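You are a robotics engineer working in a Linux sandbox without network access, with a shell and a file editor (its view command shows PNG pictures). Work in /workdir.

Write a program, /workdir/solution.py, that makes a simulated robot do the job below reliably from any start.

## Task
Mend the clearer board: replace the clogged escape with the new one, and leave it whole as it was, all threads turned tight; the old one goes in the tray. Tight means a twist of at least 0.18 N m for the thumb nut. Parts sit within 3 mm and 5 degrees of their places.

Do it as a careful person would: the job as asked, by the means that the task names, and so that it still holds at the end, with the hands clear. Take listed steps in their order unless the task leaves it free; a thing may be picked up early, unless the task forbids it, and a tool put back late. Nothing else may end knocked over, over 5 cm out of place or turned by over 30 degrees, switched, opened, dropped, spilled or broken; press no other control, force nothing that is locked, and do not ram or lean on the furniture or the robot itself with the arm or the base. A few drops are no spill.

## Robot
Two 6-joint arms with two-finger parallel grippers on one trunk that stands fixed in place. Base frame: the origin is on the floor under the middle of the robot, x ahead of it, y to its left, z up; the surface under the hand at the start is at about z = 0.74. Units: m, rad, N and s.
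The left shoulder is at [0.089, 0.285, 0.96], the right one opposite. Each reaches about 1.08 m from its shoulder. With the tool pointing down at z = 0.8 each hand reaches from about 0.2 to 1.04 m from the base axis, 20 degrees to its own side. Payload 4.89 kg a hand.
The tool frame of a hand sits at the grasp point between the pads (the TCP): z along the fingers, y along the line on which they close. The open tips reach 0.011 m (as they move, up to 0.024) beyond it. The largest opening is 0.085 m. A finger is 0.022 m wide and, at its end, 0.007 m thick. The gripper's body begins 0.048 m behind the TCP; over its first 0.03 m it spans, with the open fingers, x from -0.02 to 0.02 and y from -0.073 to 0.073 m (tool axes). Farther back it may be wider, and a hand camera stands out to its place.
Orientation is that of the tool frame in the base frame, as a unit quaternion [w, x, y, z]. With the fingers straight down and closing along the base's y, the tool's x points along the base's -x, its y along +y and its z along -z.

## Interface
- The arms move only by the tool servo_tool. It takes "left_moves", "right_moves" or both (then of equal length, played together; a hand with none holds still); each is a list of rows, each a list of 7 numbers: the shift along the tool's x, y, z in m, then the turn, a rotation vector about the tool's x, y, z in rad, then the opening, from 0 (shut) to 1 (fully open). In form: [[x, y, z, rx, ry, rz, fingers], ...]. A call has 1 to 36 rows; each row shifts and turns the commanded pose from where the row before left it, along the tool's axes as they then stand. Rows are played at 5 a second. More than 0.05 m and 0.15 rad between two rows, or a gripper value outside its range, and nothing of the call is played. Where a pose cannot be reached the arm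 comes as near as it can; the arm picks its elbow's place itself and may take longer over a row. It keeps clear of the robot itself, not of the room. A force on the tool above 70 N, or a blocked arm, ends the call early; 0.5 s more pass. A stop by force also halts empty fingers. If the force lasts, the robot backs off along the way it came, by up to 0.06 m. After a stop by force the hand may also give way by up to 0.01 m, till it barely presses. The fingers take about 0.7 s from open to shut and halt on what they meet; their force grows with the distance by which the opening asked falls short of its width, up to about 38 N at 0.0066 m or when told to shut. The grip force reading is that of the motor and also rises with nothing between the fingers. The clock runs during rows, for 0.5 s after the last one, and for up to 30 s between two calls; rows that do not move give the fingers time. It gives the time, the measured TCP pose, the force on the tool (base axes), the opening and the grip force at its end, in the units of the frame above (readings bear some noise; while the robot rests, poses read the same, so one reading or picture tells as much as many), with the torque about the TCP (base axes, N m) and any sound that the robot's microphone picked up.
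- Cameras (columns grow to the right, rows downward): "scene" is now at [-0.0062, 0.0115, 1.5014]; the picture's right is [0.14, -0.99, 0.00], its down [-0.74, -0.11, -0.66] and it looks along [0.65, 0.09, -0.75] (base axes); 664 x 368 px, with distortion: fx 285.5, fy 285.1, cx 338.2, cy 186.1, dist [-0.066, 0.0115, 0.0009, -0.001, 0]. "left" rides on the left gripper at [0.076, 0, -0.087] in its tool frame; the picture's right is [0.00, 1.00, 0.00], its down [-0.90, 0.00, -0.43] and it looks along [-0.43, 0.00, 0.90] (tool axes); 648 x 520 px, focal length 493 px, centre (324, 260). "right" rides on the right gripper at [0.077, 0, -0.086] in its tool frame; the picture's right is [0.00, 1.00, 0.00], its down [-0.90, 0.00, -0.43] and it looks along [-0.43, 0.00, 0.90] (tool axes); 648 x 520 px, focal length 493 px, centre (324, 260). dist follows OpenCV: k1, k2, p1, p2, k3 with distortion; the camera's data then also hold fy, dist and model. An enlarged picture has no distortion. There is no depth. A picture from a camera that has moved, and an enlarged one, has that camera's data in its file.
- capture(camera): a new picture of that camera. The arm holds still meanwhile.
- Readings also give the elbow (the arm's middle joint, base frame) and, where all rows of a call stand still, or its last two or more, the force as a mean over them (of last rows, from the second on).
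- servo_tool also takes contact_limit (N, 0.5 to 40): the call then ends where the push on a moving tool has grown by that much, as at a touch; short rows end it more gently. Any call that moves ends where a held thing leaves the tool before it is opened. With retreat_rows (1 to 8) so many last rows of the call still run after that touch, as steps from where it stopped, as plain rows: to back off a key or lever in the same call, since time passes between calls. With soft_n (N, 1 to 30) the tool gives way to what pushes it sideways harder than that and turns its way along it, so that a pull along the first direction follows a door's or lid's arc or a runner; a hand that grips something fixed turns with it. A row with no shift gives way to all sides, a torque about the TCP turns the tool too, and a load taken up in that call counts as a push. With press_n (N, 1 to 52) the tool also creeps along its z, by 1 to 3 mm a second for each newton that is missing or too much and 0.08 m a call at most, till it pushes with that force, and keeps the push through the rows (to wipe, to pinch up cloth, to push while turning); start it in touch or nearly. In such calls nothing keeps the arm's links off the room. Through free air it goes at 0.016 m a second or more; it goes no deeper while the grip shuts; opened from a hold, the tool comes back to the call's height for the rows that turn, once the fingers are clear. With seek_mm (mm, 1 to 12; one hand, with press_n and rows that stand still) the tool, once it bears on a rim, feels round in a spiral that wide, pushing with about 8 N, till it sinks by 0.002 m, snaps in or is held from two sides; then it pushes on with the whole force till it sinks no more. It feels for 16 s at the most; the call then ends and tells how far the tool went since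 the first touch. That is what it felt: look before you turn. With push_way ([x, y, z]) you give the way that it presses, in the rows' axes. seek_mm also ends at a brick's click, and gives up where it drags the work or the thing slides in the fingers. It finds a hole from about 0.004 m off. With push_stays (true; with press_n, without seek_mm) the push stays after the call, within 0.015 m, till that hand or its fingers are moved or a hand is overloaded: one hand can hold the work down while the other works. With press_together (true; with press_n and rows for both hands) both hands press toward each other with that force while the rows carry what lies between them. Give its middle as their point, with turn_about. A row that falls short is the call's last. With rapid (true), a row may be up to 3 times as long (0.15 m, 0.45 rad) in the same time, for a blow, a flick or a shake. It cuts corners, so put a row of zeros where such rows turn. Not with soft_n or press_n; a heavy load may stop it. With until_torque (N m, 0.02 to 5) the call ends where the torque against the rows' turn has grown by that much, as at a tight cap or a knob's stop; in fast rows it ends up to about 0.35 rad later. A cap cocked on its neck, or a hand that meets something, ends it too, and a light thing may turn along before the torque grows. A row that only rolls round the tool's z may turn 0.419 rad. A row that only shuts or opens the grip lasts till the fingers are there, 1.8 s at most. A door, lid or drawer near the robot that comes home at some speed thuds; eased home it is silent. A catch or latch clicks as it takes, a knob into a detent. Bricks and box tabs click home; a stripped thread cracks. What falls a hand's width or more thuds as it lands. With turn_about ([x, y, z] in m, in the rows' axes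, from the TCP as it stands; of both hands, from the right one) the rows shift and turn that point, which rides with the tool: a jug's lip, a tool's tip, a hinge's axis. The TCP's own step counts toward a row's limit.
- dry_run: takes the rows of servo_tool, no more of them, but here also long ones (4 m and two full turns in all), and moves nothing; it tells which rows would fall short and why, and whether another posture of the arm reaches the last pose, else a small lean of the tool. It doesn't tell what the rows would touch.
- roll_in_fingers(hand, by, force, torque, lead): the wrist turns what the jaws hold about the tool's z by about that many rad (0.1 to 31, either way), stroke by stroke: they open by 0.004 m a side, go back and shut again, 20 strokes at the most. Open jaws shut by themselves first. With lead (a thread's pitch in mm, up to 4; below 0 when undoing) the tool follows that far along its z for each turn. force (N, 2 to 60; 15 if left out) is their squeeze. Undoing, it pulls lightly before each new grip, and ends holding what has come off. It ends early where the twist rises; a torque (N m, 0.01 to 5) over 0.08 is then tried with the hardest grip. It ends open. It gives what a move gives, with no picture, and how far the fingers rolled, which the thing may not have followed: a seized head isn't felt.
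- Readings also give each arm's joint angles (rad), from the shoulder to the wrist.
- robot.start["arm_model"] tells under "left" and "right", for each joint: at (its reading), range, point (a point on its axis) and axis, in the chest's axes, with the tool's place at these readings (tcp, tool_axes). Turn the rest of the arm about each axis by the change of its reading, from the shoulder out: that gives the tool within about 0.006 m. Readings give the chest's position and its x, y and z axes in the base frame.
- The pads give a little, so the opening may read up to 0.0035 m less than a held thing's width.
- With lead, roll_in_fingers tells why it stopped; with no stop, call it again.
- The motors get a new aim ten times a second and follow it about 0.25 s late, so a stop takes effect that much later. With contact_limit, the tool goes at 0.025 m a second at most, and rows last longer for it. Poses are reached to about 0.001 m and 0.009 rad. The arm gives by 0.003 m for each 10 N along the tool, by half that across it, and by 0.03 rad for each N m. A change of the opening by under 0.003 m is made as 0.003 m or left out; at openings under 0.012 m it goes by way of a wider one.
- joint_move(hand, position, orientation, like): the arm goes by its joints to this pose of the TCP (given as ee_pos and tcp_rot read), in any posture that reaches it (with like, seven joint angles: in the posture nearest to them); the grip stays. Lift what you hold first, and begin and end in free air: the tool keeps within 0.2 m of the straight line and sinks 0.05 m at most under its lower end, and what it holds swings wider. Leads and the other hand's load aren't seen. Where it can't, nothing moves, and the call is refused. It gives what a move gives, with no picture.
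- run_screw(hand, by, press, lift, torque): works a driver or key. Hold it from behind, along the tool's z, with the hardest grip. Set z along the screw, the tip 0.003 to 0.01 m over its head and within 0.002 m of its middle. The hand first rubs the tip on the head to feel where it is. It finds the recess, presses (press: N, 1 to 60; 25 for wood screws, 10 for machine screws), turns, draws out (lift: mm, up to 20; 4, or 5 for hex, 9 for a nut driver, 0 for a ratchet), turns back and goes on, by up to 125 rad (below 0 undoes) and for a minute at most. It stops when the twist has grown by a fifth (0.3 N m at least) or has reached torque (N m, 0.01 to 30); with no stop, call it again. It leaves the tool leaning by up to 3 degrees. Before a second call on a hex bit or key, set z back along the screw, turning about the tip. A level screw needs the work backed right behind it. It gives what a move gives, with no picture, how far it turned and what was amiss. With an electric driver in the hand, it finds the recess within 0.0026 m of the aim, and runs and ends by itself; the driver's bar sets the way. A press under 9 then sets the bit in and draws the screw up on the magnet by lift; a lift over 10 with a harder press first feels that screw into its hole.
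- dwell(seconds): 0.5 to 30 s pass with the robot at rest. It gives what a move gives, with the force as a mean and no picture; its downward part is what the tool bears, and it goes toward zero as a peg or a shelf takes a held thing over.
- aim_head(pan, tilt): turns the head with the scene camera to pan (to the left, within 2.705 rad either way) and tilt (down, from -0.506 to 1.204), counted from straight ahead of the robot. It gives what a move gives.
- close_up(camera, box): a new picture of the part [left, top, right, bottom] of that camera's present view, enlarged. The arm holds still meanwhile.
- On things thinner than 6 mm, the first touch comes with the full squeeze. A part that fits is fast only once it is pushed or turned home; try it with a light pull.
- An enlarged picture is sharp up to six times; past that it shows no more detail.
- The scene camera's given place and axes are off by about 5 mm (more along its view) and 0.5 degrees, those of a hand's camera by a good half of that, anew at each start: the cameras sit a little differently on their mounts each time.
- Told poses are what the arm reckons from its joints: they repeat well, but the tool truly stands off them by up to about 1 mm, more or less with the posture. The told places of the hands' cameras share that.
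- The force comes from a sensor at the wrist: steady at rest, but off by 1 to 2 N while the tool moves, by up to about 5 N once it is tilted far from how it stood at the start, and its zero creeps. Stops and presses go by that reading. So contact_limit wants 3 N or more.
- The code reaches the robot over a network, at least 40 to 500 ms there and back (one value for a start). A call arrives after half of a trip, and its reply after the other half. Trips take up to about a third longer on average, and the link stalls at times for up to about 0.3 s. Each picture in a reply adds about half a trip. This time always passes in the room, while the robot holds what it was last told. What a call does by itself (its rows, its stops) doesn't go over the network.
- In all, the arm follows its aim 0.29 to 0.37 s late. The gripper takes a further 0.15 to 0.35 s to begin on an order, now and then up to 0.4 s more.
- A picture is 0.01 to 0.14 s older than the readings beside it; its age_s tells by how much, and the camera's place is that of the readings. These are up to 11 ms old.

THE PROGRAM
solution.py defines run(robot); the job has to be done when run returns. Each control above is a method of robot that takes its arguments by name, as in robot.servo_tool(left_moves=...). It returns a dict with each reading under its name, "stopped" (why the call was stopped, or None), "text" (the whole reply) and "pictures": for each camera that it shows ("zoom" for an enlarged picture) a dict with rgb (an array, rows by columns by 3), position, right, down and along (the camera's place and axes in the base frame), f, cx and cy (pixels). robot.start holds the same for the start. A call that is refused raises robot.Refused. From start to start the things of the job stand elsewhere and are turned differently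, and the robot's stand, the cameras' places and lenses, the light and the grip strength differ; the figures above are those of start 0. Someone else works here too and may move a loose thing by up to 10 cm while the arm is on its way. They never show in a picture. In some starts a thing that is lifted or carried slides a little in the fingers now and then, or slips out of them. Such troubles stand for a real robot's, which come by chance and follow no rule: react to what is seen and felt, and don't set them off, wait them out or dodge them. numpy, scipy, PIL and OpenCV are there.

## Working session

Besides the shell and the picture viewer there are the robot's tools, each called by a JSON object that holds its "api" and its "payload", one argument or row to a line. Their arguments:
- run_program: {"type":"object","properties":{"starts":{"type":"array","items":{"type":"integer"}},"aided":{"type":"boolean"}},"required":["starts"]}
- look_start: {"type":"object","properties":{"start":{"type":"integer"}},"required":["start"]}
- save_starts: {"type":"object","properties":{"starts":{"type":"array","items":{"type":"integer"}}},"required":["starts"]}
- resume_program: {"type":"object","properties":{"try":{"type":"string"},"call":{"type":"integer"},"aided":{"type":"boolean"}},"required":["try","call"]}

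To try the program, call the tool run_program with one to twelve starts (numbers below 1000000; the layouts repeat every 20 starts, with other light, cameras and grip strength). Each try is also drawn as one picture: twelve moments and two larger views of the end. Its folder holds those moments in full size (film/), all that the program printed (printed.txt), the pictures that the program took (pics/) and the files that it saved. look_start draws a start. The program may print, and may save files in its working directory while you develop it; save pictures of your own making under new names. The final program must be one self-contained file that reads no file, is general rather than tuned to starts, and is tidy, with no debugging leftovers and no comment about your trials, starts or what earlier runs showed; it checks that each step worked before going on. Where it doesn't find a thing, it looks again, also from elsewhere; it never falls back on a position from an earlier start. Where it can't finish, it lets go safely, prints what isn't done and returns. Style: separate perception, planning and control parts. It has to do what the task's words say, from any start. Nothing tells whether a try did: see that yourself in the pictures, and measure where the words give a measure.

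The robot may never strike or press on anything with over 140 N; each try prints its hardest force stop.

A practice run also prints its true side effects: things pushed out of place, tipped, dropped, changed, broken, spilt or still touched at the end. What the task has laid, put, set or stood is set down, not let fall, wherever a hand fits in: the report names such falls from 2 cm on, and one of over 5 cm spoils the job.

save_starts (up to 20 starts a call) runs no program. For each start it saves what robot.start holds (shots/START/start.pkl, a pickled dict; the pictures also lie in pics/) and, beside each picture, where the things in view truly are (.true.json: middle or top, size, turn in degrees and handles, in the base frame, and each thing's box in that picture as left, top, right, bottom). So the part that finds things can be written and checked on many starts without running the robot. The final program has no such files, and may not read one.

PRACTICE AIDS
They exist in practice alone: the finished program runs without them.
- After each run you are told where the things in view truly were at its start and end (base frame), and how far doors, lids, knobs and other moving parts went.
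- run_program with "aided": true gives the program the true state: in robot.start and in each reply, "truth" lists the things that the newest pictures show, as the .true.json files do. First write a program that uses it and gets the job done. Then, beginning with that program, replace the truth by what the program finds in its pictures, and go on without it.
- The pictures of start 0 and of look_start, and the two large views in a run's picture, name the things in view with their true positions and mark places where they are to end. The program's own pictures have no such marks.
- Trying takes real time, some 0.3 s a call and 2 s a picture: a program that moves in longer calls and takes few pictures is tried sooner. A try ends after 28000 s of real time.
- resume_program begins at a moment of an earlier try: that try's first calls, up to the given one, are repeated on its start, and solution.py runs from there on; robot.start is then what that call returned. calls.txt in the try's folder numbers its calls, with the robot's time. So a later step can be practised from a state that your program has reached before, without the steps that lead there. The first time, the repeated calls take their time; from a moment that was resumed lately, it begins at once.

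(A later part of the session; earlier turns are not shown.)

```bash
cd /workdir && cat src/g_job.py
```

```text
# ------------------------------------------------------------------- the job

ATTEMPTS = 8
TIGHT = 0.26        # N m; a margin over the 0.18 asked for


class Job:
    """The steps of the repair."""

    def __init__(self, robot):
        self.head = Head(robot)
        self.left, self.right = Hand(robot, "left"), Hand(robot, "right")
        self.rim = Thing("board", BOARD_EDGES, 0.7, FRAME_TOP - TABLE)
        self.tray = Thing("tray", TRAY_EDGES, 0.7, TRAY_RIM - TABLE)
        self.old, self.new = make_escape("clogged escape", 0.45), make_escape("new escape", 0.55)
        self.cover = make_cover()
        self.nuts = [make_nut("left nut", 0.06), make_nut("right nut", -0.06)]
        self.board = None

    def steps(self):
        """What is to be done, in its order: a name, the hand, and one attempt at it."""
        left, right = self.left, self.right
        return [("gauging the right hand's camera", right, lambda: self.calibrate(right)),
                ("gauging the left hand's camera", left, lambda: self.calibrate(left)),
                ("undoing the left nut", left, lambda: self.take_off_nut(left, 0)),
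                ("undoing the right nut", left, lambda: self.take_off_nut(left, 1)),
                ("taking off the cover", left, lambda: self.take_off_cover(left)),
                ("putting the clogged escape in the tray", right, lambda: self.scrap_old(right)),
                ("fitting the new escape", left, lambda: self.fit(left, self.new, FLOOR)),
                ("fitting the cover", left, lambda: self.fit(left, self.cover, FLOOR + self.new.height)),
                ("tightening the left nut", left, lambda: self.fit_nut(left, 0)),
                ("tightening the right nut", left, lambda: self.fit_nut(left, 1))]

    @property
    def ahead(self):
        """The heading across the board, away from the robot."""
        return yaw_of(self.board) - np.pi / 2

    def persist(self, hand, action):
        """Do something until it has worked, tidying up and looking again after each setback."""
        (self.right if hand is self.left else self.left).go_home()
        for attempt in range(ATTEMPTS):
            try:
                if attempt:
                    self.free_hand(hand)
                    self.find_board(hand)
                return action()
            except Setback as setback:
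                print("Setback:", setback)
        raise Unfinished("there were too many setbacks")

    # ---- finding

    def survey(self):
        for hand in (self.left, self.right):
            hand.go_home()
        self.board = board_like(self.head.search(self.rim))
        for thing in (self.new, self.tray):
            thing.pose = self.head.search(thing, allowed=self.beside_board)

    def beside_board(self, points):
        return ~within(self.board, points, 0.24, 0.125)

    def find_board(self, hand):
        self.rim.pose = levelled(self.board, FRAME_TOP)
        self.board = board_like(self.locate(hand, self.rim, self.ahead, 0.28))

    def find_seated_cover(self, hand, height):
        self.cover.pose = levelled(self.board, COVER_TOP)
        self.board = board_like(self.locate(hand, self.cover, self.ahead, height))

    def calibrate(self, hand):
        """Learn how a hand's camera sits, from the perforations of the fixed cover."""
        self.find_seated_cover(hand, 0.15)
        cover, tools, views = levelled(self.board, COVER_TOP), [], []
        for pose in calibration_poses(cover, self.ahead):
            hand.move(pose, exact=False)
            tools.append(hand.pose)
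            views.append(hand.look())
        sightings = [(view, *dots) for view in views if (dots := cover_dots(view, cover)) is not None]
        if len(sightings) < 6:
            raise Setback("the cover's perforations do not show")
        mount, cover, misfit = fit_mount(sightings, cover)
        if misfit > 1.0:
            raise Setback("the views of the cover disagree")
        hand.adjust(mount, fit_offset(tools, views), COVER_TOP - cover[2, 3])
        self.board = board_like(cover)

    def likes_of(self, thing):
        """Where the things are that could be mistaken for this one."""
        return [other.pose for other in (self.old, self.new, *self.nuts)
                if other is not thing and other.edges is thing.edges and other.pose is not None]

    def locate(self, hand, thing, heading, height):
        """Bring the hand over a thing and tell its pose as seen from there."""
        others = self.likes_of(thing)
        free = FREE if isinstance(thing, Part) and not thing.round else LYING
        for _ in range(4):
            expected, facing = thing.pose, heading
            if isinstance(thing, Part):
                facing = yaw_of(turned_for(thing, expected, heading) @ thing.grasp)
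            hand.travel(viewpoint(thing, expected, height, facing), exact=False)
            view = hand.look()
            pose = None if thing.fallen else sight(view, thing, [expected], 0.04, others=others)
            if pose is None:
                pose = sight(view, thing, thing.stances(expected), 0.05, free=free, others=others)
            if pose is None:
                thing.pose = self.search(hand, thing, others)
                continue
            thing.pose = pose
            turned = not thing.round and abs(wrap(yaw_of(pose) - yaw_of(expected), np.pi)) > 0.3
            if norm(pose[:3, 3] - expected[:3, 3]) < 0.02 and not turned:
                thing.fallen = False
                return pose
        raise Setback(f"the {thing.name} is not where it seemed to be")

    def search(self, hand, thing, others):
        """Look for a thing from higher up round its last place, then with the head."""
        for x, y in ((0, 0), (-0.1, 0), (0.1, 0), (0, 0.15), (0, -0.15)):
            middle = frame(x, y) @ thing.pose
            hand.travel(viewpoint(thing, middle, 0.13 + thing.edges.radius, 0.0), exact=False)
            pose = sight(hand.look(), thing, thing.stances(middle)[:3], 0.15, others=others)
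            if pose is not None:
                return pose
        hand.go_home()
        return self.head.search(thing, others, self.beside_board if thing is self.tray else None)

    def find_studs(self, hand, target, which=(0, 1)):
        """Measure the board anew by its studs, looking past the held part."""
        part = hand.load
        tool = levelled(target, OVER_STUDS + part.height) @ part.grasp
        axes = frame(yaw=yaw_of(tool))[:3, :2]
        studs = studs_of(self.board)
        for index in which:
            ahead = (studs[index] - tool)[:3, 3] @ axes[:, 0]
            hand.move(frame(*axes @ np.add(part.sight_line, [ahead, 0])) @ tool, pace=0.025)
            seen = find_circle(hand.look(studs[index][:3, 3], 0.016), STUD_EDGES, studs[index], 0.009)
            if seen is None:
                raise Setback("a stud is not where the board was last seen")
            shift = frame(*(seen - studs[index])[:2, 3])
            for moved in (0, 1) if index == which[0] else (index,):
                studs[moved] = shift @ studs[moved]
        if abs(gap(*studs) - STUD_SPAN) > 0.001:
            raise Setback("the studs were not seen at their true distance")
        self.board = board_from(*studs)

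    def check_grasp(self, hand):
        """Measure how the held part sits in the fingers."""
        part = hand.load
        expected = hand.pose @ inv(part.grasp)
        if part.round:
            pose = find_circle(hand.look(expected[:3, 3], 0.016), BORE_EDGES, expected, 0.003)
            if pose is None or gap(pose, expected) > 0.001:
                raise Setback(f"the {part.name} has slid in the fingers")
        else:
            guesses = [lean for up in (0, -0.005, 0.005, -0.01) for lean in leanings(raised(expected, up))]
            pose = sight(hand.look(), part, guesses, 0.015, 0.1, FREE)
            if pose is None:
                raise Setback(f"the {part.name} is not seen in the fingers")
        part.grasp = inv(pose) @ hand.pose

    # ---- handling

    def reach_round(self, hand, part, heading):
        """Put the open fingers round a part."""
        part.grasp = part.nominal
        hand.set_fingers(max(hand.opening, part.width + 0.014))
        pose = self.locate(hand, part, heading, 0.08)
        if part.round:
            pose = find_circle(hand.look(pose[:3, 3], 0.016), BORE_EDGES, pose, 0.003)
            if pose is None:
                raise Setback(f"the {part.name}'s bore does not show")
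        part.pose = turned_for(part, pose, heading)
        goal = part.pose @ part.grasp
        hand.set_fingers(part.width + 0.014)
        hand.move(raised(goal, 0.03))
        if hand.feel_to(goal, pace=0.004) and hand.pose[2, 3] > goal[2, 3] + 0.004:
            raise Setback(f"the fingers met something beside the {part.name}")

    def pick(self, hand, part, heading):
        self.reach_round(hand, part, heading)
        hand.close_on(part)
        part.grasp = inv(part.pose) @ hand.pose
        self.lift(hand)

    def lift(self, hand):
        part = hand.load
        pose = hand.pose @ inv(part.grasp)
        hand.rise(max(0.0, clearance(self.board, pose) + part.height - pose[2, 3]))

    def carry(self, hand, target):
        """Bring the held part over a place."""
        part = hand.load
        for pose in loaded_route(self.board, part, hand.aim @ inv(part.grasp), target):
            hand.move(pose @ part.grasp, pace=0.025)

    def lower(self, hand, target):
        """Lower the held part toward a pose until it bears. Tells how far above it that was."""
        goal = target @ hand.load.grasp
        hand.move(raised(goal, hand.aim[2, 3] - goal[2, 3]))
        hand.feel_to(raised(goal, -0.008), pace=0.0015)
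        return hand.pose[2, 3] - goal[2, 3]

    def release(self, hand):
        part = hand.load
        if not part.threaded:
            part.pose = hand.pose @ inv(part.grasp)
        hand.let_go()
        hand.rise(0.03)

    def lay_aside(self, hand):
        """Set the held part down at its place of rest on the board's floor."""
        part = hand.load
        lengthwise = part.edges is ESCAPE_EDGES
        target = turned_for(part, self.board @ part.rest, self.ahead - lengthwise * hand.sign * np.pi / 2)
        self.carry(hand, target)
        self.lower(hand, target)
        self.release(hand)
        part.pose = levelled(part.pose, target[2, 3])

    def free_hand(self, hand):
        """After a setback: let go of a nut that is on its thread, and set anything else down."""
        if hand.load is not None and hand.load.threaded:
            self.release(hand)
        elif hand.load is not None:
            self.lift(hand)
            self.lay_aside(hand)

    # ---- taking apart

    def take_off_nut(self, hand, index):
        nut = self.nuts[index]
        if nut.threaded:
            self.unscrew(hand, index)
            self.lift(hand)
        else:
            self.pick(hand, nut, self.ahead)
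        self.lay_aside(hand)

    def unscrew(self, hand, index):
        """Undo a nut stroke by stroke, until it comes away."""
        nut = self.nuts[index]
        top = COVER_TOP + nut.height if nut.pose is None else nut.pose[2, 3]
        self.find_seated_cover(hand, 0.08)
        nut.pose = levelled(studs_of(self.board)[index], top)
        self.reach_round(hand, nut, self.ahead)
        for _ in range(14):
            self.regrip(hand, nut, -hand.SWING)
            self.turn_nut(hand, 2 * hand.SWING)
            if not self.held_by_thread(hand):
                return
        raise Unfinished(f"the {nut.name} does not come off")

    def regrip(self, hand, nut, wound):
        """Take a fresh hold of a nut on its thread, with the wrist at that angle."""
        if hand.load is not None:
            hand.let_go()
        hand.wind(wound, (nut.pose @ nut.nominal)[2, 3])
        hand.close_on(nut)
        nut.grasp = nut.nominal

    def turn_nut(self, hand, angle, **options):
        """Turn the held nut along its thread. Tells whether that was cut short."""
        nut, before = hand.load, hand.wound
        stopped = hand.roll(angle, LEAD, **options)
        underside = nut.pose[2, 3] - nut.height + LEAD * (hand.wound - before)
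        nut.pose = levelled(nut.pose, np.clip(underside, COVER_TOP, THREAD_START) + nut.height)
        return stopped

    def held_by_thread(self, hand):
        """Pull lightly at the held nut; if it is fast, come back."""
        hand.load.threaded = False
        for steps in (1, 2, 3):
            hand.nudge(0.002)
            if hand.pull > 3.0:
                hand.load.threaded = True
                hand.nudge(-0.002 * steps)
                return True
        return False

    def take_off_cover(self, hand):
        if self.old.pose is None:
            self.find_seated_cover(hand, 0.08)
            self.old.pose = levelled(self.board, FLOOR + self.old.height)
        self.pick(hand, self.cover, self.ahead)
        self.check_grasp(hand)
        self.lay_aside(hand)

    def scrap_old(self, hand):
        old = self.old
        hand.set_fingers(hand.FULL)
        self.find_tray(hand)
        self.pick(hand, old, self.ahead + np.pi / 2)
        self.check_grasp(hand)
        target = turned_for(old, levelled(self.tray.pose, TRAY_FLOOR + old.height), np.pi / 4)
        self.carry(hand, target)
        self.check_grasp(hand)
        if abs(self.lower(hand, target)) > 0.0025:
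            raise Setback("the tray's floor was not felt")
        self.release(hand)
        self.locate(hand, old, hand.heading, 0.1)
        self.find_tray(hand)
        if not in_tray(self.tray.pose, old.pose):
            raise Setback(f"the {old.name} does not lie in the tray")

    def find_tray(self, hand):
        self.locate(hand, self.tray, wrap(yaw_of(self.tray.pose) + np.pi / 4, np.pi) + np.pi / 4, 0.18)

    # ---- putting together

    def fit(self, hand, part, underside):
        """Slide the new escape or the cover down over both studs."""
        lengthwise = part is self.new

        def seat():
            heading = self.ahead - lengthwise * np.pi / 2
            return turned_for(part, levelled(self.board, underside + part.height), heading)

        self.pick(hand, part, -np.pi / 4 if lengthwise else self.ahead)
        self.check_grasp(hand)
        self.carry(hand, seat())
        for _ in range(3):
            self.find_studs(hand, seat())
            self.check_grasp(hand)
            if abs(self.lower(hand, seat())) < 0.002:
                break
            self.lift(hand)
        else:
            raise Setback(f"the {part.name} does not slide over the studs")
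        self.release(hand)
        if gap(self.locate(hand, part, hand.heading, 0.08), self.board) > 0.003:
            raise Setback(f"the {part.name} does not sit in its place")

    def fit_nut(self, hand, index):
        nut = self.nuts[index]

        def over_stud():
            pose = raised(studs_of(self.board)[index], nut.height)
            return turned_for(nut, pose, min(hand.SWING - 0.15 - hand.bearing, 2.9))

        if nut.threaded:
            self.take_off_nut(hand, index)
        self.find_seated_cover(hand, 0.08)
        self.pick(hand, nut, self.ahead)
        self.carry(hand, over_stud())
        for _ in range(3):
            self.find_studs(hand, over_stud(), [index])
            self.check_grasp(hand)
            self.lower(hand, over_stud())
            hand.roll(-hand.SWING - hand.wound, pace=0.3, press_n=4)
            if self.held_by_thread(hand):
                break
            self.lift(hand)
        else:
            raise Setback(f"the {nut.name} does not take the thread")
        nut.pose = levelled(over_stud(), THREAD_START + nut.height - 0.001)
        self.run_down(hand, nut)
        self.release(hand)

    def run_down(self, hand, nut):
        """Turn a started nut, stroke by stroke, until it bears on the cover and is tight."""
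        self.regrip(hand, nut, hand.SWING)
        for _ in range(16):
            stopped = self.turn_nut(hand, -hand.SWING - hand.wound, pace=0.3, until_torque=0.1)
            self.regrip(hand, nut, hand.SWING)
            if stopped and self.tighten(hand):
                if nut.pose[2, 3] > COVER_TOP + nut.height + 0.0015:
                    raise Setback(f"the {nut.name} jams on its thread")
                return
        raise Setback(f"the {nut.name} does not get tight")

    def tighten(self, hand):
        """Turn on in small steps for as long as the twist grows. Tells whether the nut got tight."""
        twists = []
        while len(twists) < 8 or max(twists[-4:]) > max(twists[:-4]) + 0.015:
            self.turn_nut(hand, -0.06)
            twists.append(hand.twist)
            if min(twists[-2:]) > TIGHT - 0.02 and hand.twist > TIGHT:
                return True
        return np.median(twists[-5:]) > TIGHT - 0.04

    def withdraw(self):
        """Set down whatever is still held, and take the hands clear."""
        for hand in (self.left, self.right):
            try:
                self.free_hand(hand)
            except Setback:
                if hand.load is not None:
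                    hand.put_down()
            hand.go_home()


def run(robot):
    job = Job(robot)
    steps = job.steps()
    try:
        job.survey()
        while steps:
            print(steps[0][0])
            job.persist(*steps[0][1:])
            steps.pop(0)
    except (Unfinished, Setback, robot.Refused) as trouble:
        print(f"Stopped, as {trouble}. Not done: {', '.join(step[0] for step in steps)}.")
    job.withdraw()
```

{"api": "run_program", "payload": {
  "starts": [5,6,7,8,9,10,11,13,15,16,18,19],
  "aided": true
}}

```text
start 5: the program ran to its end; ended at 749 s after 371 calls; force stops 0; side effects: none; picture: runs/016_start5/film.png
truly, at the start (base frame, m): clearer board middle [0.552, -0.003, 0.761], turned -99.0 degrees; new escape middle [0.606, 0.39, 0.748], turned 142.0 degrees; perforated cover middle [0.552, -0.003, 0.778], turned -99.0 degrees; thumb nut middle [0.56, 0.047, 0.78], turned -99.0 degrees; thumb nut middle [0.544, -0.052, 0.78], turned -99.0 degrees; clogged escape middle [0.552, -0.003, 0.762], turned -99.0 degrees; tray top [0.585, -0.351, 0.744], turned -85.0 degrees; tray middle [0.585, -0.351, 0.756], turned -85.0 degrees; leaflet middle [0.937, -0.105, 0.873], turned -76.0 degrees
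truly, at the end (base frame, m): clearer board middle [0.551, -0.004, 0.761], turned -99.0 degrees; new escape middle [0.552, -0.003, 0.762], turned 81.0 degrees; perforated cover middle [0.552, -0.004, 0.778], turned -100.0 degrees; thumb nut middle [0.559, 0.045, 0.78], turned 7.0 degrees; thumb nut middle [0.543, -0.053, 0.78], turned 3.0 degrees; clogged escape middle [0.584, -0.352, 0.752], turned -175.0 degrees; tray top [0.585, -0.351, 0.744], turned -85.0 degrees; separator middle [0.625, -0.861, 0.792], turned 0.0 degrees; tray middle [0.585, -0.351, 0.756], turned -85.0 degrees; separator middle [0.625, -0.896, 0.792], turned 0.0 degrees; separator middle [0.625, -0.929, 0.792], turned 0.0 degrees
[19] gauging the right hand's camera
[37] gauging the left hand's camera
[56] undoing the left nut
[113] undoing the right nut
[170] taking off the cover
[186] putting the clogged escape in the tray
[210] fitting the new escape
[234] fitting the cover
[255] tightening the left nut
[313] tightening the right nut

start 6: the program ran to its end; ended at 735 s after 356 calls; force stops 0; side effects: none; picture: runs/016_start6/film.png
truly, at the start (base frame, m): clearer board middle [0.608, -0.009, 0.761], turned -76.0 degrees; new escape middle [0.589, 0.393, 0.748], turned -106.0 degrees; perforated cover middle [0.608, -0.009, 0.778], turned -76.0 degrees; thumb nut middle [0.596, 0.04, 0.78], turned -76.0 degrees; thumb nut middle [0.62, -0.057, 0.78], turned -76.0 degrees; clogged escape middle [0.608, -0.009, 0.762], turned -76.0 degrees; tray top [0.544, -0.375, 0.744], turned -101.0 degrees; tray middle [0.544, -0.375, 0.756], turned -101.0 degrees
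truly, at the end (base frame, m): clearer board middle [0.61, -0.01, 0.761], turned -77.0 degrees; new escape middle [0.611, -0.009, 0.762], turned -77.0 degrees; perforated cover middle [0.61, -0.01, 0.778], turned -77.0 degrees; thumb nut middle [0.599, 0.039, 0.78], turned 25.0 degrees; thumb nut middle [0.621, -0.059, 0.78], turned 14.0 degrees; clogged escape middle [0.545, -0.377, 0.752], turned 170.0 degrees; tray top [0.544, -0.375, 0.744], turned -101.0 degrees; tray middle [0.544, -0.375, 0.756], turned -101.0 degrees; separator middle [0.625, -0.861, 0.792], turned 0.0 degrees; separator middle [0.625, -0.896, 0.792], turned 0.0 degrees; separator middle [0.625, -0.929, 0.792], turned 0.0 degrees
[11] gauging the right hand's camera
[29] gauging the left hand's camera
[48] undoing the left nut
[105] undoing the right nut
[162] taking off the cover
[178] putting the clogged escape in the tray
[202] fitting the new escape
[226] fitting the cover
[247] tightening the left nut
[300] tightening the right nut

start 7: the program ran to its end; ended at 706 s after 357 calls; force stops 0; side effects: none; picture: runs/016_start7/film.png
truly, at the start (base frame, m): clearer board middle [0.703, 0.122, 0.761], turned -95.0 degrees; new escape middle [0.636, 0.43, 0.748], turned 15.0 degrees; perforated cover middle [0.703, 0.122, 0.778], turned -95.0 degrees; thumb nut middle [0.708, 0.172, 0.78], turned -95.0 degrees; thumb nut middle [0.699, 0.073, 0.78], turned -95.0 degrees; clogged escape middle [0.703, 0.122, 0.762], turned -95.0 degrees; tray top [0.707, -0.236, 0.744], turned -111.0 degrees; tray middle [0.707, -0.236, 0.756], turned -111.0 degrees
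truly, at the end (base frame, m): clearer board middle [0.703, 0.122, 0.761], turned -95.0 degrees; new escape middle [0.704, 0.122, 0.762], turned -96.0 degrees; perforated cover middle [0.703, 0.122, 0.778], turned -95.0 degrees; thumb nut middle [0.708, 0.172, 0.78], turned 10.0 degrees; thumb nut middle [0.699, 0.072, 0.78], turned -6.0 degrees; clogged escape middle [0.708, -0.237, 0.752], turned 160.0 degrees; tray top [0.707, -0.236, 0.744], turned -111.0 degrees; separator middle [0.675, -0.711, 0.792], turned 0.0 degrees; separator middle [0.675, -0.746, 0.792], turned 0.0 degrees; separator middle [0.675, -0.779, 0.792], turned 0.0 degrees; comb section middle [0.519, -0.892, 0.794], turned -92.0 degrees; comb section middle [0.601, -0.892, 0.794], turned -87.0 degrees; comb section middle [0.683, -0.892, 0.794], turned -91.0 degrees
[11] gauging the right hand's camera
[29] gauging the left hand's camera
[48] undoing the left nut
[105] undoing the right nut
[162] taking off the cover
[178] putting the clogged escape in the tray
[202] fitting the new escape
[226] fitting the cover
[247] tightening the left nut
[300] tightening the right nut

start 8: the program ran to its end; ended at 738 s after 380 calls; force stops 0; side effects: none; picture: runs/016_start8/film.png
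truly, at the start (base frame, m): clearer board middle [0.541, 0.078, 0.761], turned -104.0 degrees; new escape middle [0.54, 0.455, 0.748], turned 157.0 degrees; perforated cover middle [0.541, 0.078, 0.778], turned -104.0 degrees; thumb nut middle [0.553, 0.126, 0.78], turned -104.0 degrees; thumb nut middle [0.529, 0.029, 0.78], turned -104.0 degrees; clogged escape middle [0.541, 0.078, 0.762], turned -104.0 degrees; tray top [0.638, -0.284, 0.744], turned -74.0 degrees; tray middle [0.638, -0.284, 0.756], turned -74.0 degrees; leaflet middle [0.892, 0.06, 0.873], turned -75.0 degrees; clay plant pot middle [0.95, -0.39, 0.81], turned -98.0 degrees
truly, at the end (base frame, m): clearer board middle [0.54, 0.077, 0.761], turned -104.0 degrees; new escape middle [0.541, 0.077, 0.762], turned 76.0 degrees; perforated cover middle [0.54, 0.077, 0.778], turned -103.0 degrees; thumb nut middle [0.552, 0.126, 0.78], turned 1.0 degrees; thumb nut middle [0.529, 0.029, 0.78], turned -16.0 degrees; clogged escape middle [0.64, -0.284, 0.752], turned -163.0 degrees; tray top [0.638, -0.284, 0.744], turned -74.0 degrees; separator middle [0.575, -0.761, 0.792], turned 0.0 degrees; separator middle [0.575, -0.796, 0.792], turned 0.0 degrees; separator middle [0.575, -0.829, 0.792], turned 0.0 degrees
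[35] gauging the right hand's camera
[53] gauging the left hand's camera
[72] undoing the left nut
[129] undoing the right nut
[186] taking off the cover
[202] putting the clogged escape in the tray
[226] fitting the new escape
[250] fitting the cover
[271] tightening the left nut
[324] tightening the right nut

start 9: the program ran to its end; ended at 741 s after 361 calls; force stops 0; side effects: none; picture: runs/016_start9/film.png
truly, at the start (base frame, m): clearer board middle [0.65, 0.017, 0.761], turned -89.0 degrees; new escape middle [0.588, 0.382, 0.748], turned -120.0 degrees; perforated cover middle [0.65, 0.017, 0.778], turned -89.0 degrees; thumb nut middle [0.649, 0.067, 0.78], turned -89.0 degrees; thumb nut middle [0.65, -0.033, 0.78], turned -89.0 degrees; clogged escape middle [0.65, 0.017, 0.762], turned -89.0 degrees; tray top [0.634, -0.328, 0.744], turned -110.0 degrees; tray middle [0.634, -0.328, 0.756], turned -110.0 degrees
truly, at the end (base frame, m): clearer board middle [0.648, 0.018, 0.761], turned -90.0 degrees; new escape middle [0.649, 0.018, 0.762], turned -90.0 degrees; perforated cover middle [0.648, 0.018, 0.778], turned -90.0 degrees; thumb nut middle [0.648, 0.068, 0.78], turned 13.0 degrees; thumb nut middle [0.648, -0.032, 0.78], turned 11.0 degrees; clogged escape middle [0.632, -0.329, 0.752], turned 160.0 degrees; tray top [0.634, -0.328, 0.744], turned -110.0 degrees; separator middle [0.625, -0.861, 0.792], turned 0.0 degrees; separator middle [0.625, -0.896, 0.792], turned 0.0 degrees; tray middle [0.634, -0.328, 0.756], turned -110.0 degrees; separator middle [0.625, -0.929, 0.792], turned 0.0 degrees
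[11] gauging the right hand's camera
[29] gauging the left hand's camera
[48] undoing the left nut
[105] undoing the right nut
[162] taking off the cover
[178] putting the clogged escape in the tray
[202] fitting the new escape
[226] fitting the cover
[247] tightening the left nut
[304] tightening the right nut

start 10: the program ran to its end; ended at 982 s after 800 calls; force stops 0; side effects: none; picture: runs/016_start10/film.png
truly, at the start (base frame, m): clearer board middle [0.544, 0.019, 0.761], turned -84.0 degrees; new escape middle [0.57, 0.343, 0.748], turned 149.0 degrees; perforated cover middle [0.544, 0.019, 0.778], turned -84.0 degrees; thumb nut middle [0.539, 0.069, 0.78], turned -84.0 degrees; thumb nut middle [0.548, -0.031, 0.78], turned -84.0 degrees; clogged escape middle [0.544, 0.019, 0.762], turned -84.0 degrees; tray top [0.56, -0.33, 0.744], turned -103.0 degrees; tray middle [0.56, -0.33, 0.756], turned -103.0 degrees
truly, at the end (base frame, m): clearer board middle [0.593, 0.136, 0.761], turned -83.0 degrees; new escape middle [0.574, 0.392, 0.748], turned -173.0 degrees; perforated cover middle [0.593, 0.136, 0.778], turned -83.0 degrees; thumb nut middle [0.654, 0.188, 0.762], turned 164.0 degrees; thumb nut middle [0.599, 0.086, 0.78], turned -83.0 degrees; clogged escape middle [0.593, 0.136, 0.762], turned -83.0 degrees; tray top [0.56, -0.33, 0.744], turned -103.0 degrees; separator middle [0.625, -0.811, 0.792], turned 0.0 degrees; separator middle [0.625, -0.846, 0.792], turned 0.0 degrees; separator middle [0.625, -0.879, 0.792], turned 0.0 degrees; tray middle [0.56, -0.33, 0.756], turned -103.0 degrees
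[59] gauging the right hand's camera
[79] gauging the left hand's camera
[98] undoing the left nut
[152] Setback: the left nut is not between the fingers as it should be
[172] undoing the right nut
[207] Setback: the right nut is not where it seemed to be
[281] Setback: the right nut is not where it seemed to be
[383] Setback: the right nut is not where it seemed to be
[470] Setback: the right nut is not where it seemed to be
[526] Setback: the right nut is not where it seemed to be
[574] Setback: the right nut's bore does not show
[685] Setback: the right nut is not where it seemed to be
[800] Setback: the right nut is not where it seemed to be
[800] Stopped, as there were too many setbacks. Not done: undoing the right nut, taking off the cover, putting the clogged escape in the tray, fitting the new escape, fitting the cover, tightening the left nut, tightening the right nut.

start 11: the program ran to its end; ended at 717 s after 366 calls; force stops 0; side effects: none; picture: runs/016_start11/film.png
truly, at the start (base frame, m): clearer board middle [0.643, 0.137, 0.761], turned -95.0 degrees; new escape middle [0.573, 0.504, 0.748], turned 164.0 degrees; perforated cover middle [0.643, 0.137, 0.778], turned -95.0 degrees; thumb nut middle [0.648, 0.187, 0.78], turned -95.0 degrees; thumb nut middle [0.638, 0.087, 0.78], turned -95.0 degrees; clogged escape middle [0.643, 0.137, 0.762], turned -95.0 degrees; tray top [0.524, -0.243, 0.744], turned -74.0 degrees; tray middle [0.524, -0.243, 0.756], turned -74.0 degrees
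truly, at the end (base frame, m): clearer board middle [0.643, 0.137, 0.761], turned -94.0 degrees; new escape middle [0.643, 0.137, 0.762], turned 86.0 degrees; perforated cover middle [0.644, 0.137, 0.778], turned -94.0 degrees; thumb nut middle [0.647, 0.187, 0.78], turned -44.0 degrees; thumb nut middle [0.64, 0.088, 0.78], turned -9.0 degrees; clogged escape middle [0.525, -0.244, 0.752], turned -164.0 degrees; tray top [0.524, -0.243, 0.744], turned -74.0 degrees; separator middle [0.625, -0.711, 0.792], turned 0.0 degrees; separator middle [0.625, -0.746, 0.792], turned 0.0 degrees; separator middle [0.625, -0.779, 0.792], turned 0.0 degrees; comb section middle [0.469, -0.892, 0.794], turned -92.0 degrees; comb section middle [0.551, -0.892, 0.794], turned -87.0 degrees; comb section middle [0.633, -0.892, 0.794], turned -91.0 degrees; comb section middle [0.715, -0.892, 0.794], turned -88.0 degrees
[21] gauging the right hand's camera
[39] gauging the left hand's camera
[58] undoing the left nut
[115] undoing the right nut
[172] taking off the cover
[188] putting the clogged escape in the tray
[212] fitting the new escape
[236] fitting the cover
[257] tightening the left nut
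[308] tightening the right nut

start 13: the program ran to its end; ended at 883 s after 405 calls; force stops 0; side effects: none; picture: runs/016_start13/film.png
truly, at the start (base frame, m): clearer board middle [0.658, 0.134, 0.761], turned -88.0 degrees; new escape middle [0.491, 0.503, 0.748], turned 29.0 degrees; perforated cover middle [0.658, 0.134, 0.778], turned -88.0 degrees; thumb nut middle [0.656, 0.184, 0.78], turned -88.0 degrees; thumb nut middle [0.659, 0.084, 0.78], turned -88.0 degrees; clogged escape middle [0.658, 0.134, 0.762], turned -88.0 degrees; tray top [0.526, -0.24, 0.744], turned -114.0 degrees; tray middle [0.526, -0.24, 0.756], turned -114.0 degrees
truly, at the end (base frame, m): clearer board middle [0.658, 0.133, 0.761], turned -89.0 degrees; new escape middle [0.658, 0.134, 0.762], turned -89.0 degrees; perforated cover middle [0.658, 0.133, 0.778], turned -88.0 degrees; thumb nut middle [0.657, 0.183, 0.78], turned 3.0 degrees; thumb nut middle [0.659, 0.083, 0.78], turned 15.0 degrees; clogged escape middle [0.526, -0.241, 0.752], turned 156.0 degrees; tray top [0.526, -0.24, 0.744], turned -114.0 degrees; separator middle [0.625, -0.711, 0.792], turned 0.0 degrees; separator middle [0.625, -0.746, 0.792], turned 0.0 degrees; separator middle [0.625, -0.779, 0.792], turned 0.0 degrees; comb section middle [0.469, -0.892, 0.794], turned -92.0 degrees; comb section middle [0.551, -0.892, 0.794], turned -87.0 degrees; comb section middle [0.633, -0.892, 0.794], turned -91.0 degrees; comb section middle [0.715, -0.892, 0.794], turned -88.0 degrees
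[37] gauging the right hand's camera
[55] gauging the left hand's camera
[74] undoing the left nut
[131] undoing the right nut
[188] taking off the cover
[204] putting the clogged escape in the tray
[218] Setback: the clogged escape is not between the fingers as it should be
[246] fitting the new escape
[270] fitting the cover
[291] tightening the left nut
[346] tightening the right nut

start 15: the program ran to its end; ended at 703 s after 352 calls; force stops 0; side effects: none; picture: runs/016_start15/film.png
truly, at the start (base frame, m): clearer board middle [0.496, 0.059, 0.761], turned -100.0 degrees; new escape middle [0.447, 0.395, 0.748], turned 166.0 degrees; perforated cover middle [0.496, 0.059, 0.778], turned -100.0 degrees; thumb nut middle [0.505, 0.108, 0.78], turned -100.0 degrees; thumb nut middle [0.488, 0.01, 0.78], turned -100.0 degrees; clogged escape middle [0.496, 0.059, 0.762], turned -100.0 degrees; tray top [0.444, -0.323, 0.744], turned -109.0 degrees; leaflet middle [0.822, 0.004, 0.873], turned -90.0 degrees; tray middle [0.444, -0.323, 0.756], turned -109.0 degrees
truly, at the end (base frame, m): clearer board middle [0.496, 0.057, 0.761], turned -99.0 degrees; new escape middle [0.496, 0.057, 0.762], turned 80.0 degrees; perforated cover middle [0.496, 0.057, 0.778], turned -99.0 degrees; thumb nut middle [0.504, 0.106, 0.78], turned -4.0 degrees; thumb nut middle [0.488, 0.007, 0.78], turned -4.0 degrees; clogged escape middle [0.445, -0.325, 0.752], turned 161.0 degrees; tray top [0.444, -0.323, 0.744], turned -109.0 degrees; separator middle [0.525, -0.811, 0.792], turned 0.0 degrees; separator middle [0.525, -0.846, 0.792], turned 0.0 degrees; separator middle [0.525, -0.879, 0.792], turned 0.0 degrees; tray middle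 [0.444, -0.323, 0.756], turned -109.0 degrees
[11] gauging the right hand's camera
[29] gauging the left hand's camera
[48] undoing the left nut
[105] undoing the right nut
[162] taking off the cover
[178] putting the clogged escape in the tray
[202] fitting the new escape
[226] fitting the cover
[247] tightening the left nut
[300] tightening the right nut

start 16: the program ran to its end; ended at 806 s after 420 calls; force stops 0; side effects: none; picture: runs/016_start16/film.png
truly, at the start (base frame, m): clearer board middle [0.581, 0.019, 0.761], turned -81.0 degrees; new escape middle [0.653, 0.384, 0.748], turned 132.0 degrees; perforated cover middle [0.581, 0.019, 0.778], turned -81.0 degrees; thumb nut middle [0.573, 0.068, 0.78], turned -81.0 degrees; thumb nut middle [0.589, -0.031, 0.78], turned -81.0 degrees; clogged escape middle [0.581, 0.019, 0.762], turned -81.0 degrees; tray top [0.54, -0.317, 0.744], turned -86.0 degrees; tray middle [0.54, -0.317, 0.756], turned -86.0 degrees; leaflet middle [0.909, -0.048, 0.873], turned -82.0 degrees
truly, at the end (base frame, m): clearer board middle [0.581, 0.018, 0.761], turned -81.0 degrees; new escape middle [0.581, 0.018, 0.762], turned 99.0 degrees; perforated cover middle [0.581, 0.017, 0.778], turned -81.0 degrees; thumb nut middle [0.573, 0.067, 0.78], turned 22.0 degrees; thumb nut middle [0.588, -0.032, 0.78], turned 15.0 degrees; clogged escape middle [0.539, -0.319, 0.752], turned -175.0 degrees; tray top [0.54, -0.317, 0.744], turned -86.0 degrees; separator middle [0.625, -0.811, 0.792], turned 0.0 degrees; separator middle [0.625, -0.846, 0.792], turned 0.0 degrees; separator middle [0.625, -0.879, 0.792], turned 0.0 degrees; tray middle [0.54, -0.317, 0.756], turned -86.0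 degrees
[62] gauging the right hand's camera
[82] gauging the left hand's camera
[101] undoing the left nut
[158] undoing the right nut
[215] taking off the cover
[231] putting the clogged escape in the tray
[257] fitting the new escape
[263] Setback: the fingers met something beside the new escape
[289] fitting the cover
[310] tightening the left nut
[364] tightening the right nut

start 18: the program ran to its end; ended at 730 s after 370 calls; force stops 0; side effects: none; picture: runs/016_start18/film.png
truly, at the start (base frame, m): clearer board middle [0.551, 0.016, 0.761], turned -83.0 degrees; new escape middle [0.62, 0.378, 0.748], turned -71.0 degrees; perforated cover middle [0.551, 0.016, 0.778], turned -83.0 degrees; thumb nut middle [0.545, 0.066, 0.78], turned -83.0 degrees; thumb nut middle [0.557, -0.033, 0.78], turned -83.0 degrees; clogged escape middle [0.551, 0.016, 0.762], turned -83.0 degrees; tray top [0.568, -0.323, 0.744], turned -90.0 degrees; leaflet middle [0.896, 0.107, 0.873], turned -78.0 degrees; tray middle [0.568, -0.323, 0.756], turned -90.0 degrees
truly, at the end (base frame, m): clearer board middle [0.55, 0.017, 0.761], turned -83.0 degrees; new escape middle [0.551, 0.017, 0.762], turned -84.0 degrees; perforated cover middle [0.551, 0.017, 0.778], turned -84.0 degrees; thumb nut middle [0.545, 0.066, 0.78], turned 13.0 degrees; thumb nut middle [0.556, -0.033, 0.78], turned 11.0 degrees; clogged escape middle [0.567, -0.324, 0.752], turned -180.0 degrees; tray top [0.568, -0.323, 0.744], turned -90.0 degrees; separator middle [0.575, -0.811, 0.792], turned 0.0 degrees; separator middle [0.575, -0.846, 0.792], turned 0.0 degrees; separator middle [0.575, -0.879, 0.792], turned 0.0 degrees; tray middle [0.568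, -0.323, 0.756], turned -90.0 degrees
[11] gauging the right hand's camera
[29] gauging the left hand's camera
[48] undoing the left nut
[105] undoing the right nut
[162] taking off the cover
[178] putting the clogged escape in the tray
[202] fitting the new escape
[234] fitting the cover
[255] tightening the left nut
[313] tightening the right nut

start 19: the program ran to its end; ended at 815 s after 393 calls; force stops 0; side effects: none; picture: runs/016_start19/film.png
truly, at the start (base frame, m): clearer board middle [0.572, 0.13, 0.761], turned -88.0 degrees; new escape middle [0.558, 0.456, 0.748], turned 178.0 degrees; perforated cover middle [0.572, 0.13, 0.778], turned -88.0 degrees; thumb nut middle [0.571, 0.18, 0.78], turned -88.0 degrees; thumb nut middle [0.574, 0.08, 0.78], turned -88.0 degrees; clogged escape middle [0.572, 0.13, 0.762], turned -88.0 degrees; tray top [0.477, -0.222, 0.744], turned -108.0 degrees; tray middle [0.477, -0.222, 0.756], turned -108.0 degrees; leaflet middle [0.859, 0.045, 0.873], turned -84.0 degrees
truly, at the end (base frame, m): clearer board middle [0.571, 0.132, 0.761], turned -88.0 degrees; new escape middle [0.571, 0.131, 0.762], turned 91.0 degrees; perforated cover middle [0.571, 0.132, 0.778], turned -88.0 degrees; thumb nut middle [0.569, 0.182, 0.78], turned 4.0 degrees; thumb nut middle [0.573, 0.082, 0.78], turned 12.0 degrees; clogged escape middle [0.476, -0.223, 0.752], turned 162.0 degrees; tray top [0.477, -0.222, 0.744], turned -108.0 degrees; separator middle [0.575, -0.761, 0.792], turned 0.0 degrees; separator middle [0.575, -0.796, 0.792], turned 0.0 degrees; separator middle [0.575, -0.829, 0.792], turned 0.0 degrees; comb section middle [0.583, -0.942, 0.794], turned -91.0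 degrees
[11] gauging the right hand's camera
[29] gauging the left hand's camera
[48] undoing the left nut
[105] undoing the right nut
[162] taking off the cover
[178] putting the clogged escape in the tray
[192] Setback: the clogged escape is not between the fingers as it should be
[220] fitting the new escape
[244] fitting the cover
[255] Setback: the cover is not between the fingers as it should be
[280] tightening the left nut
[334] tightening the right nut
```

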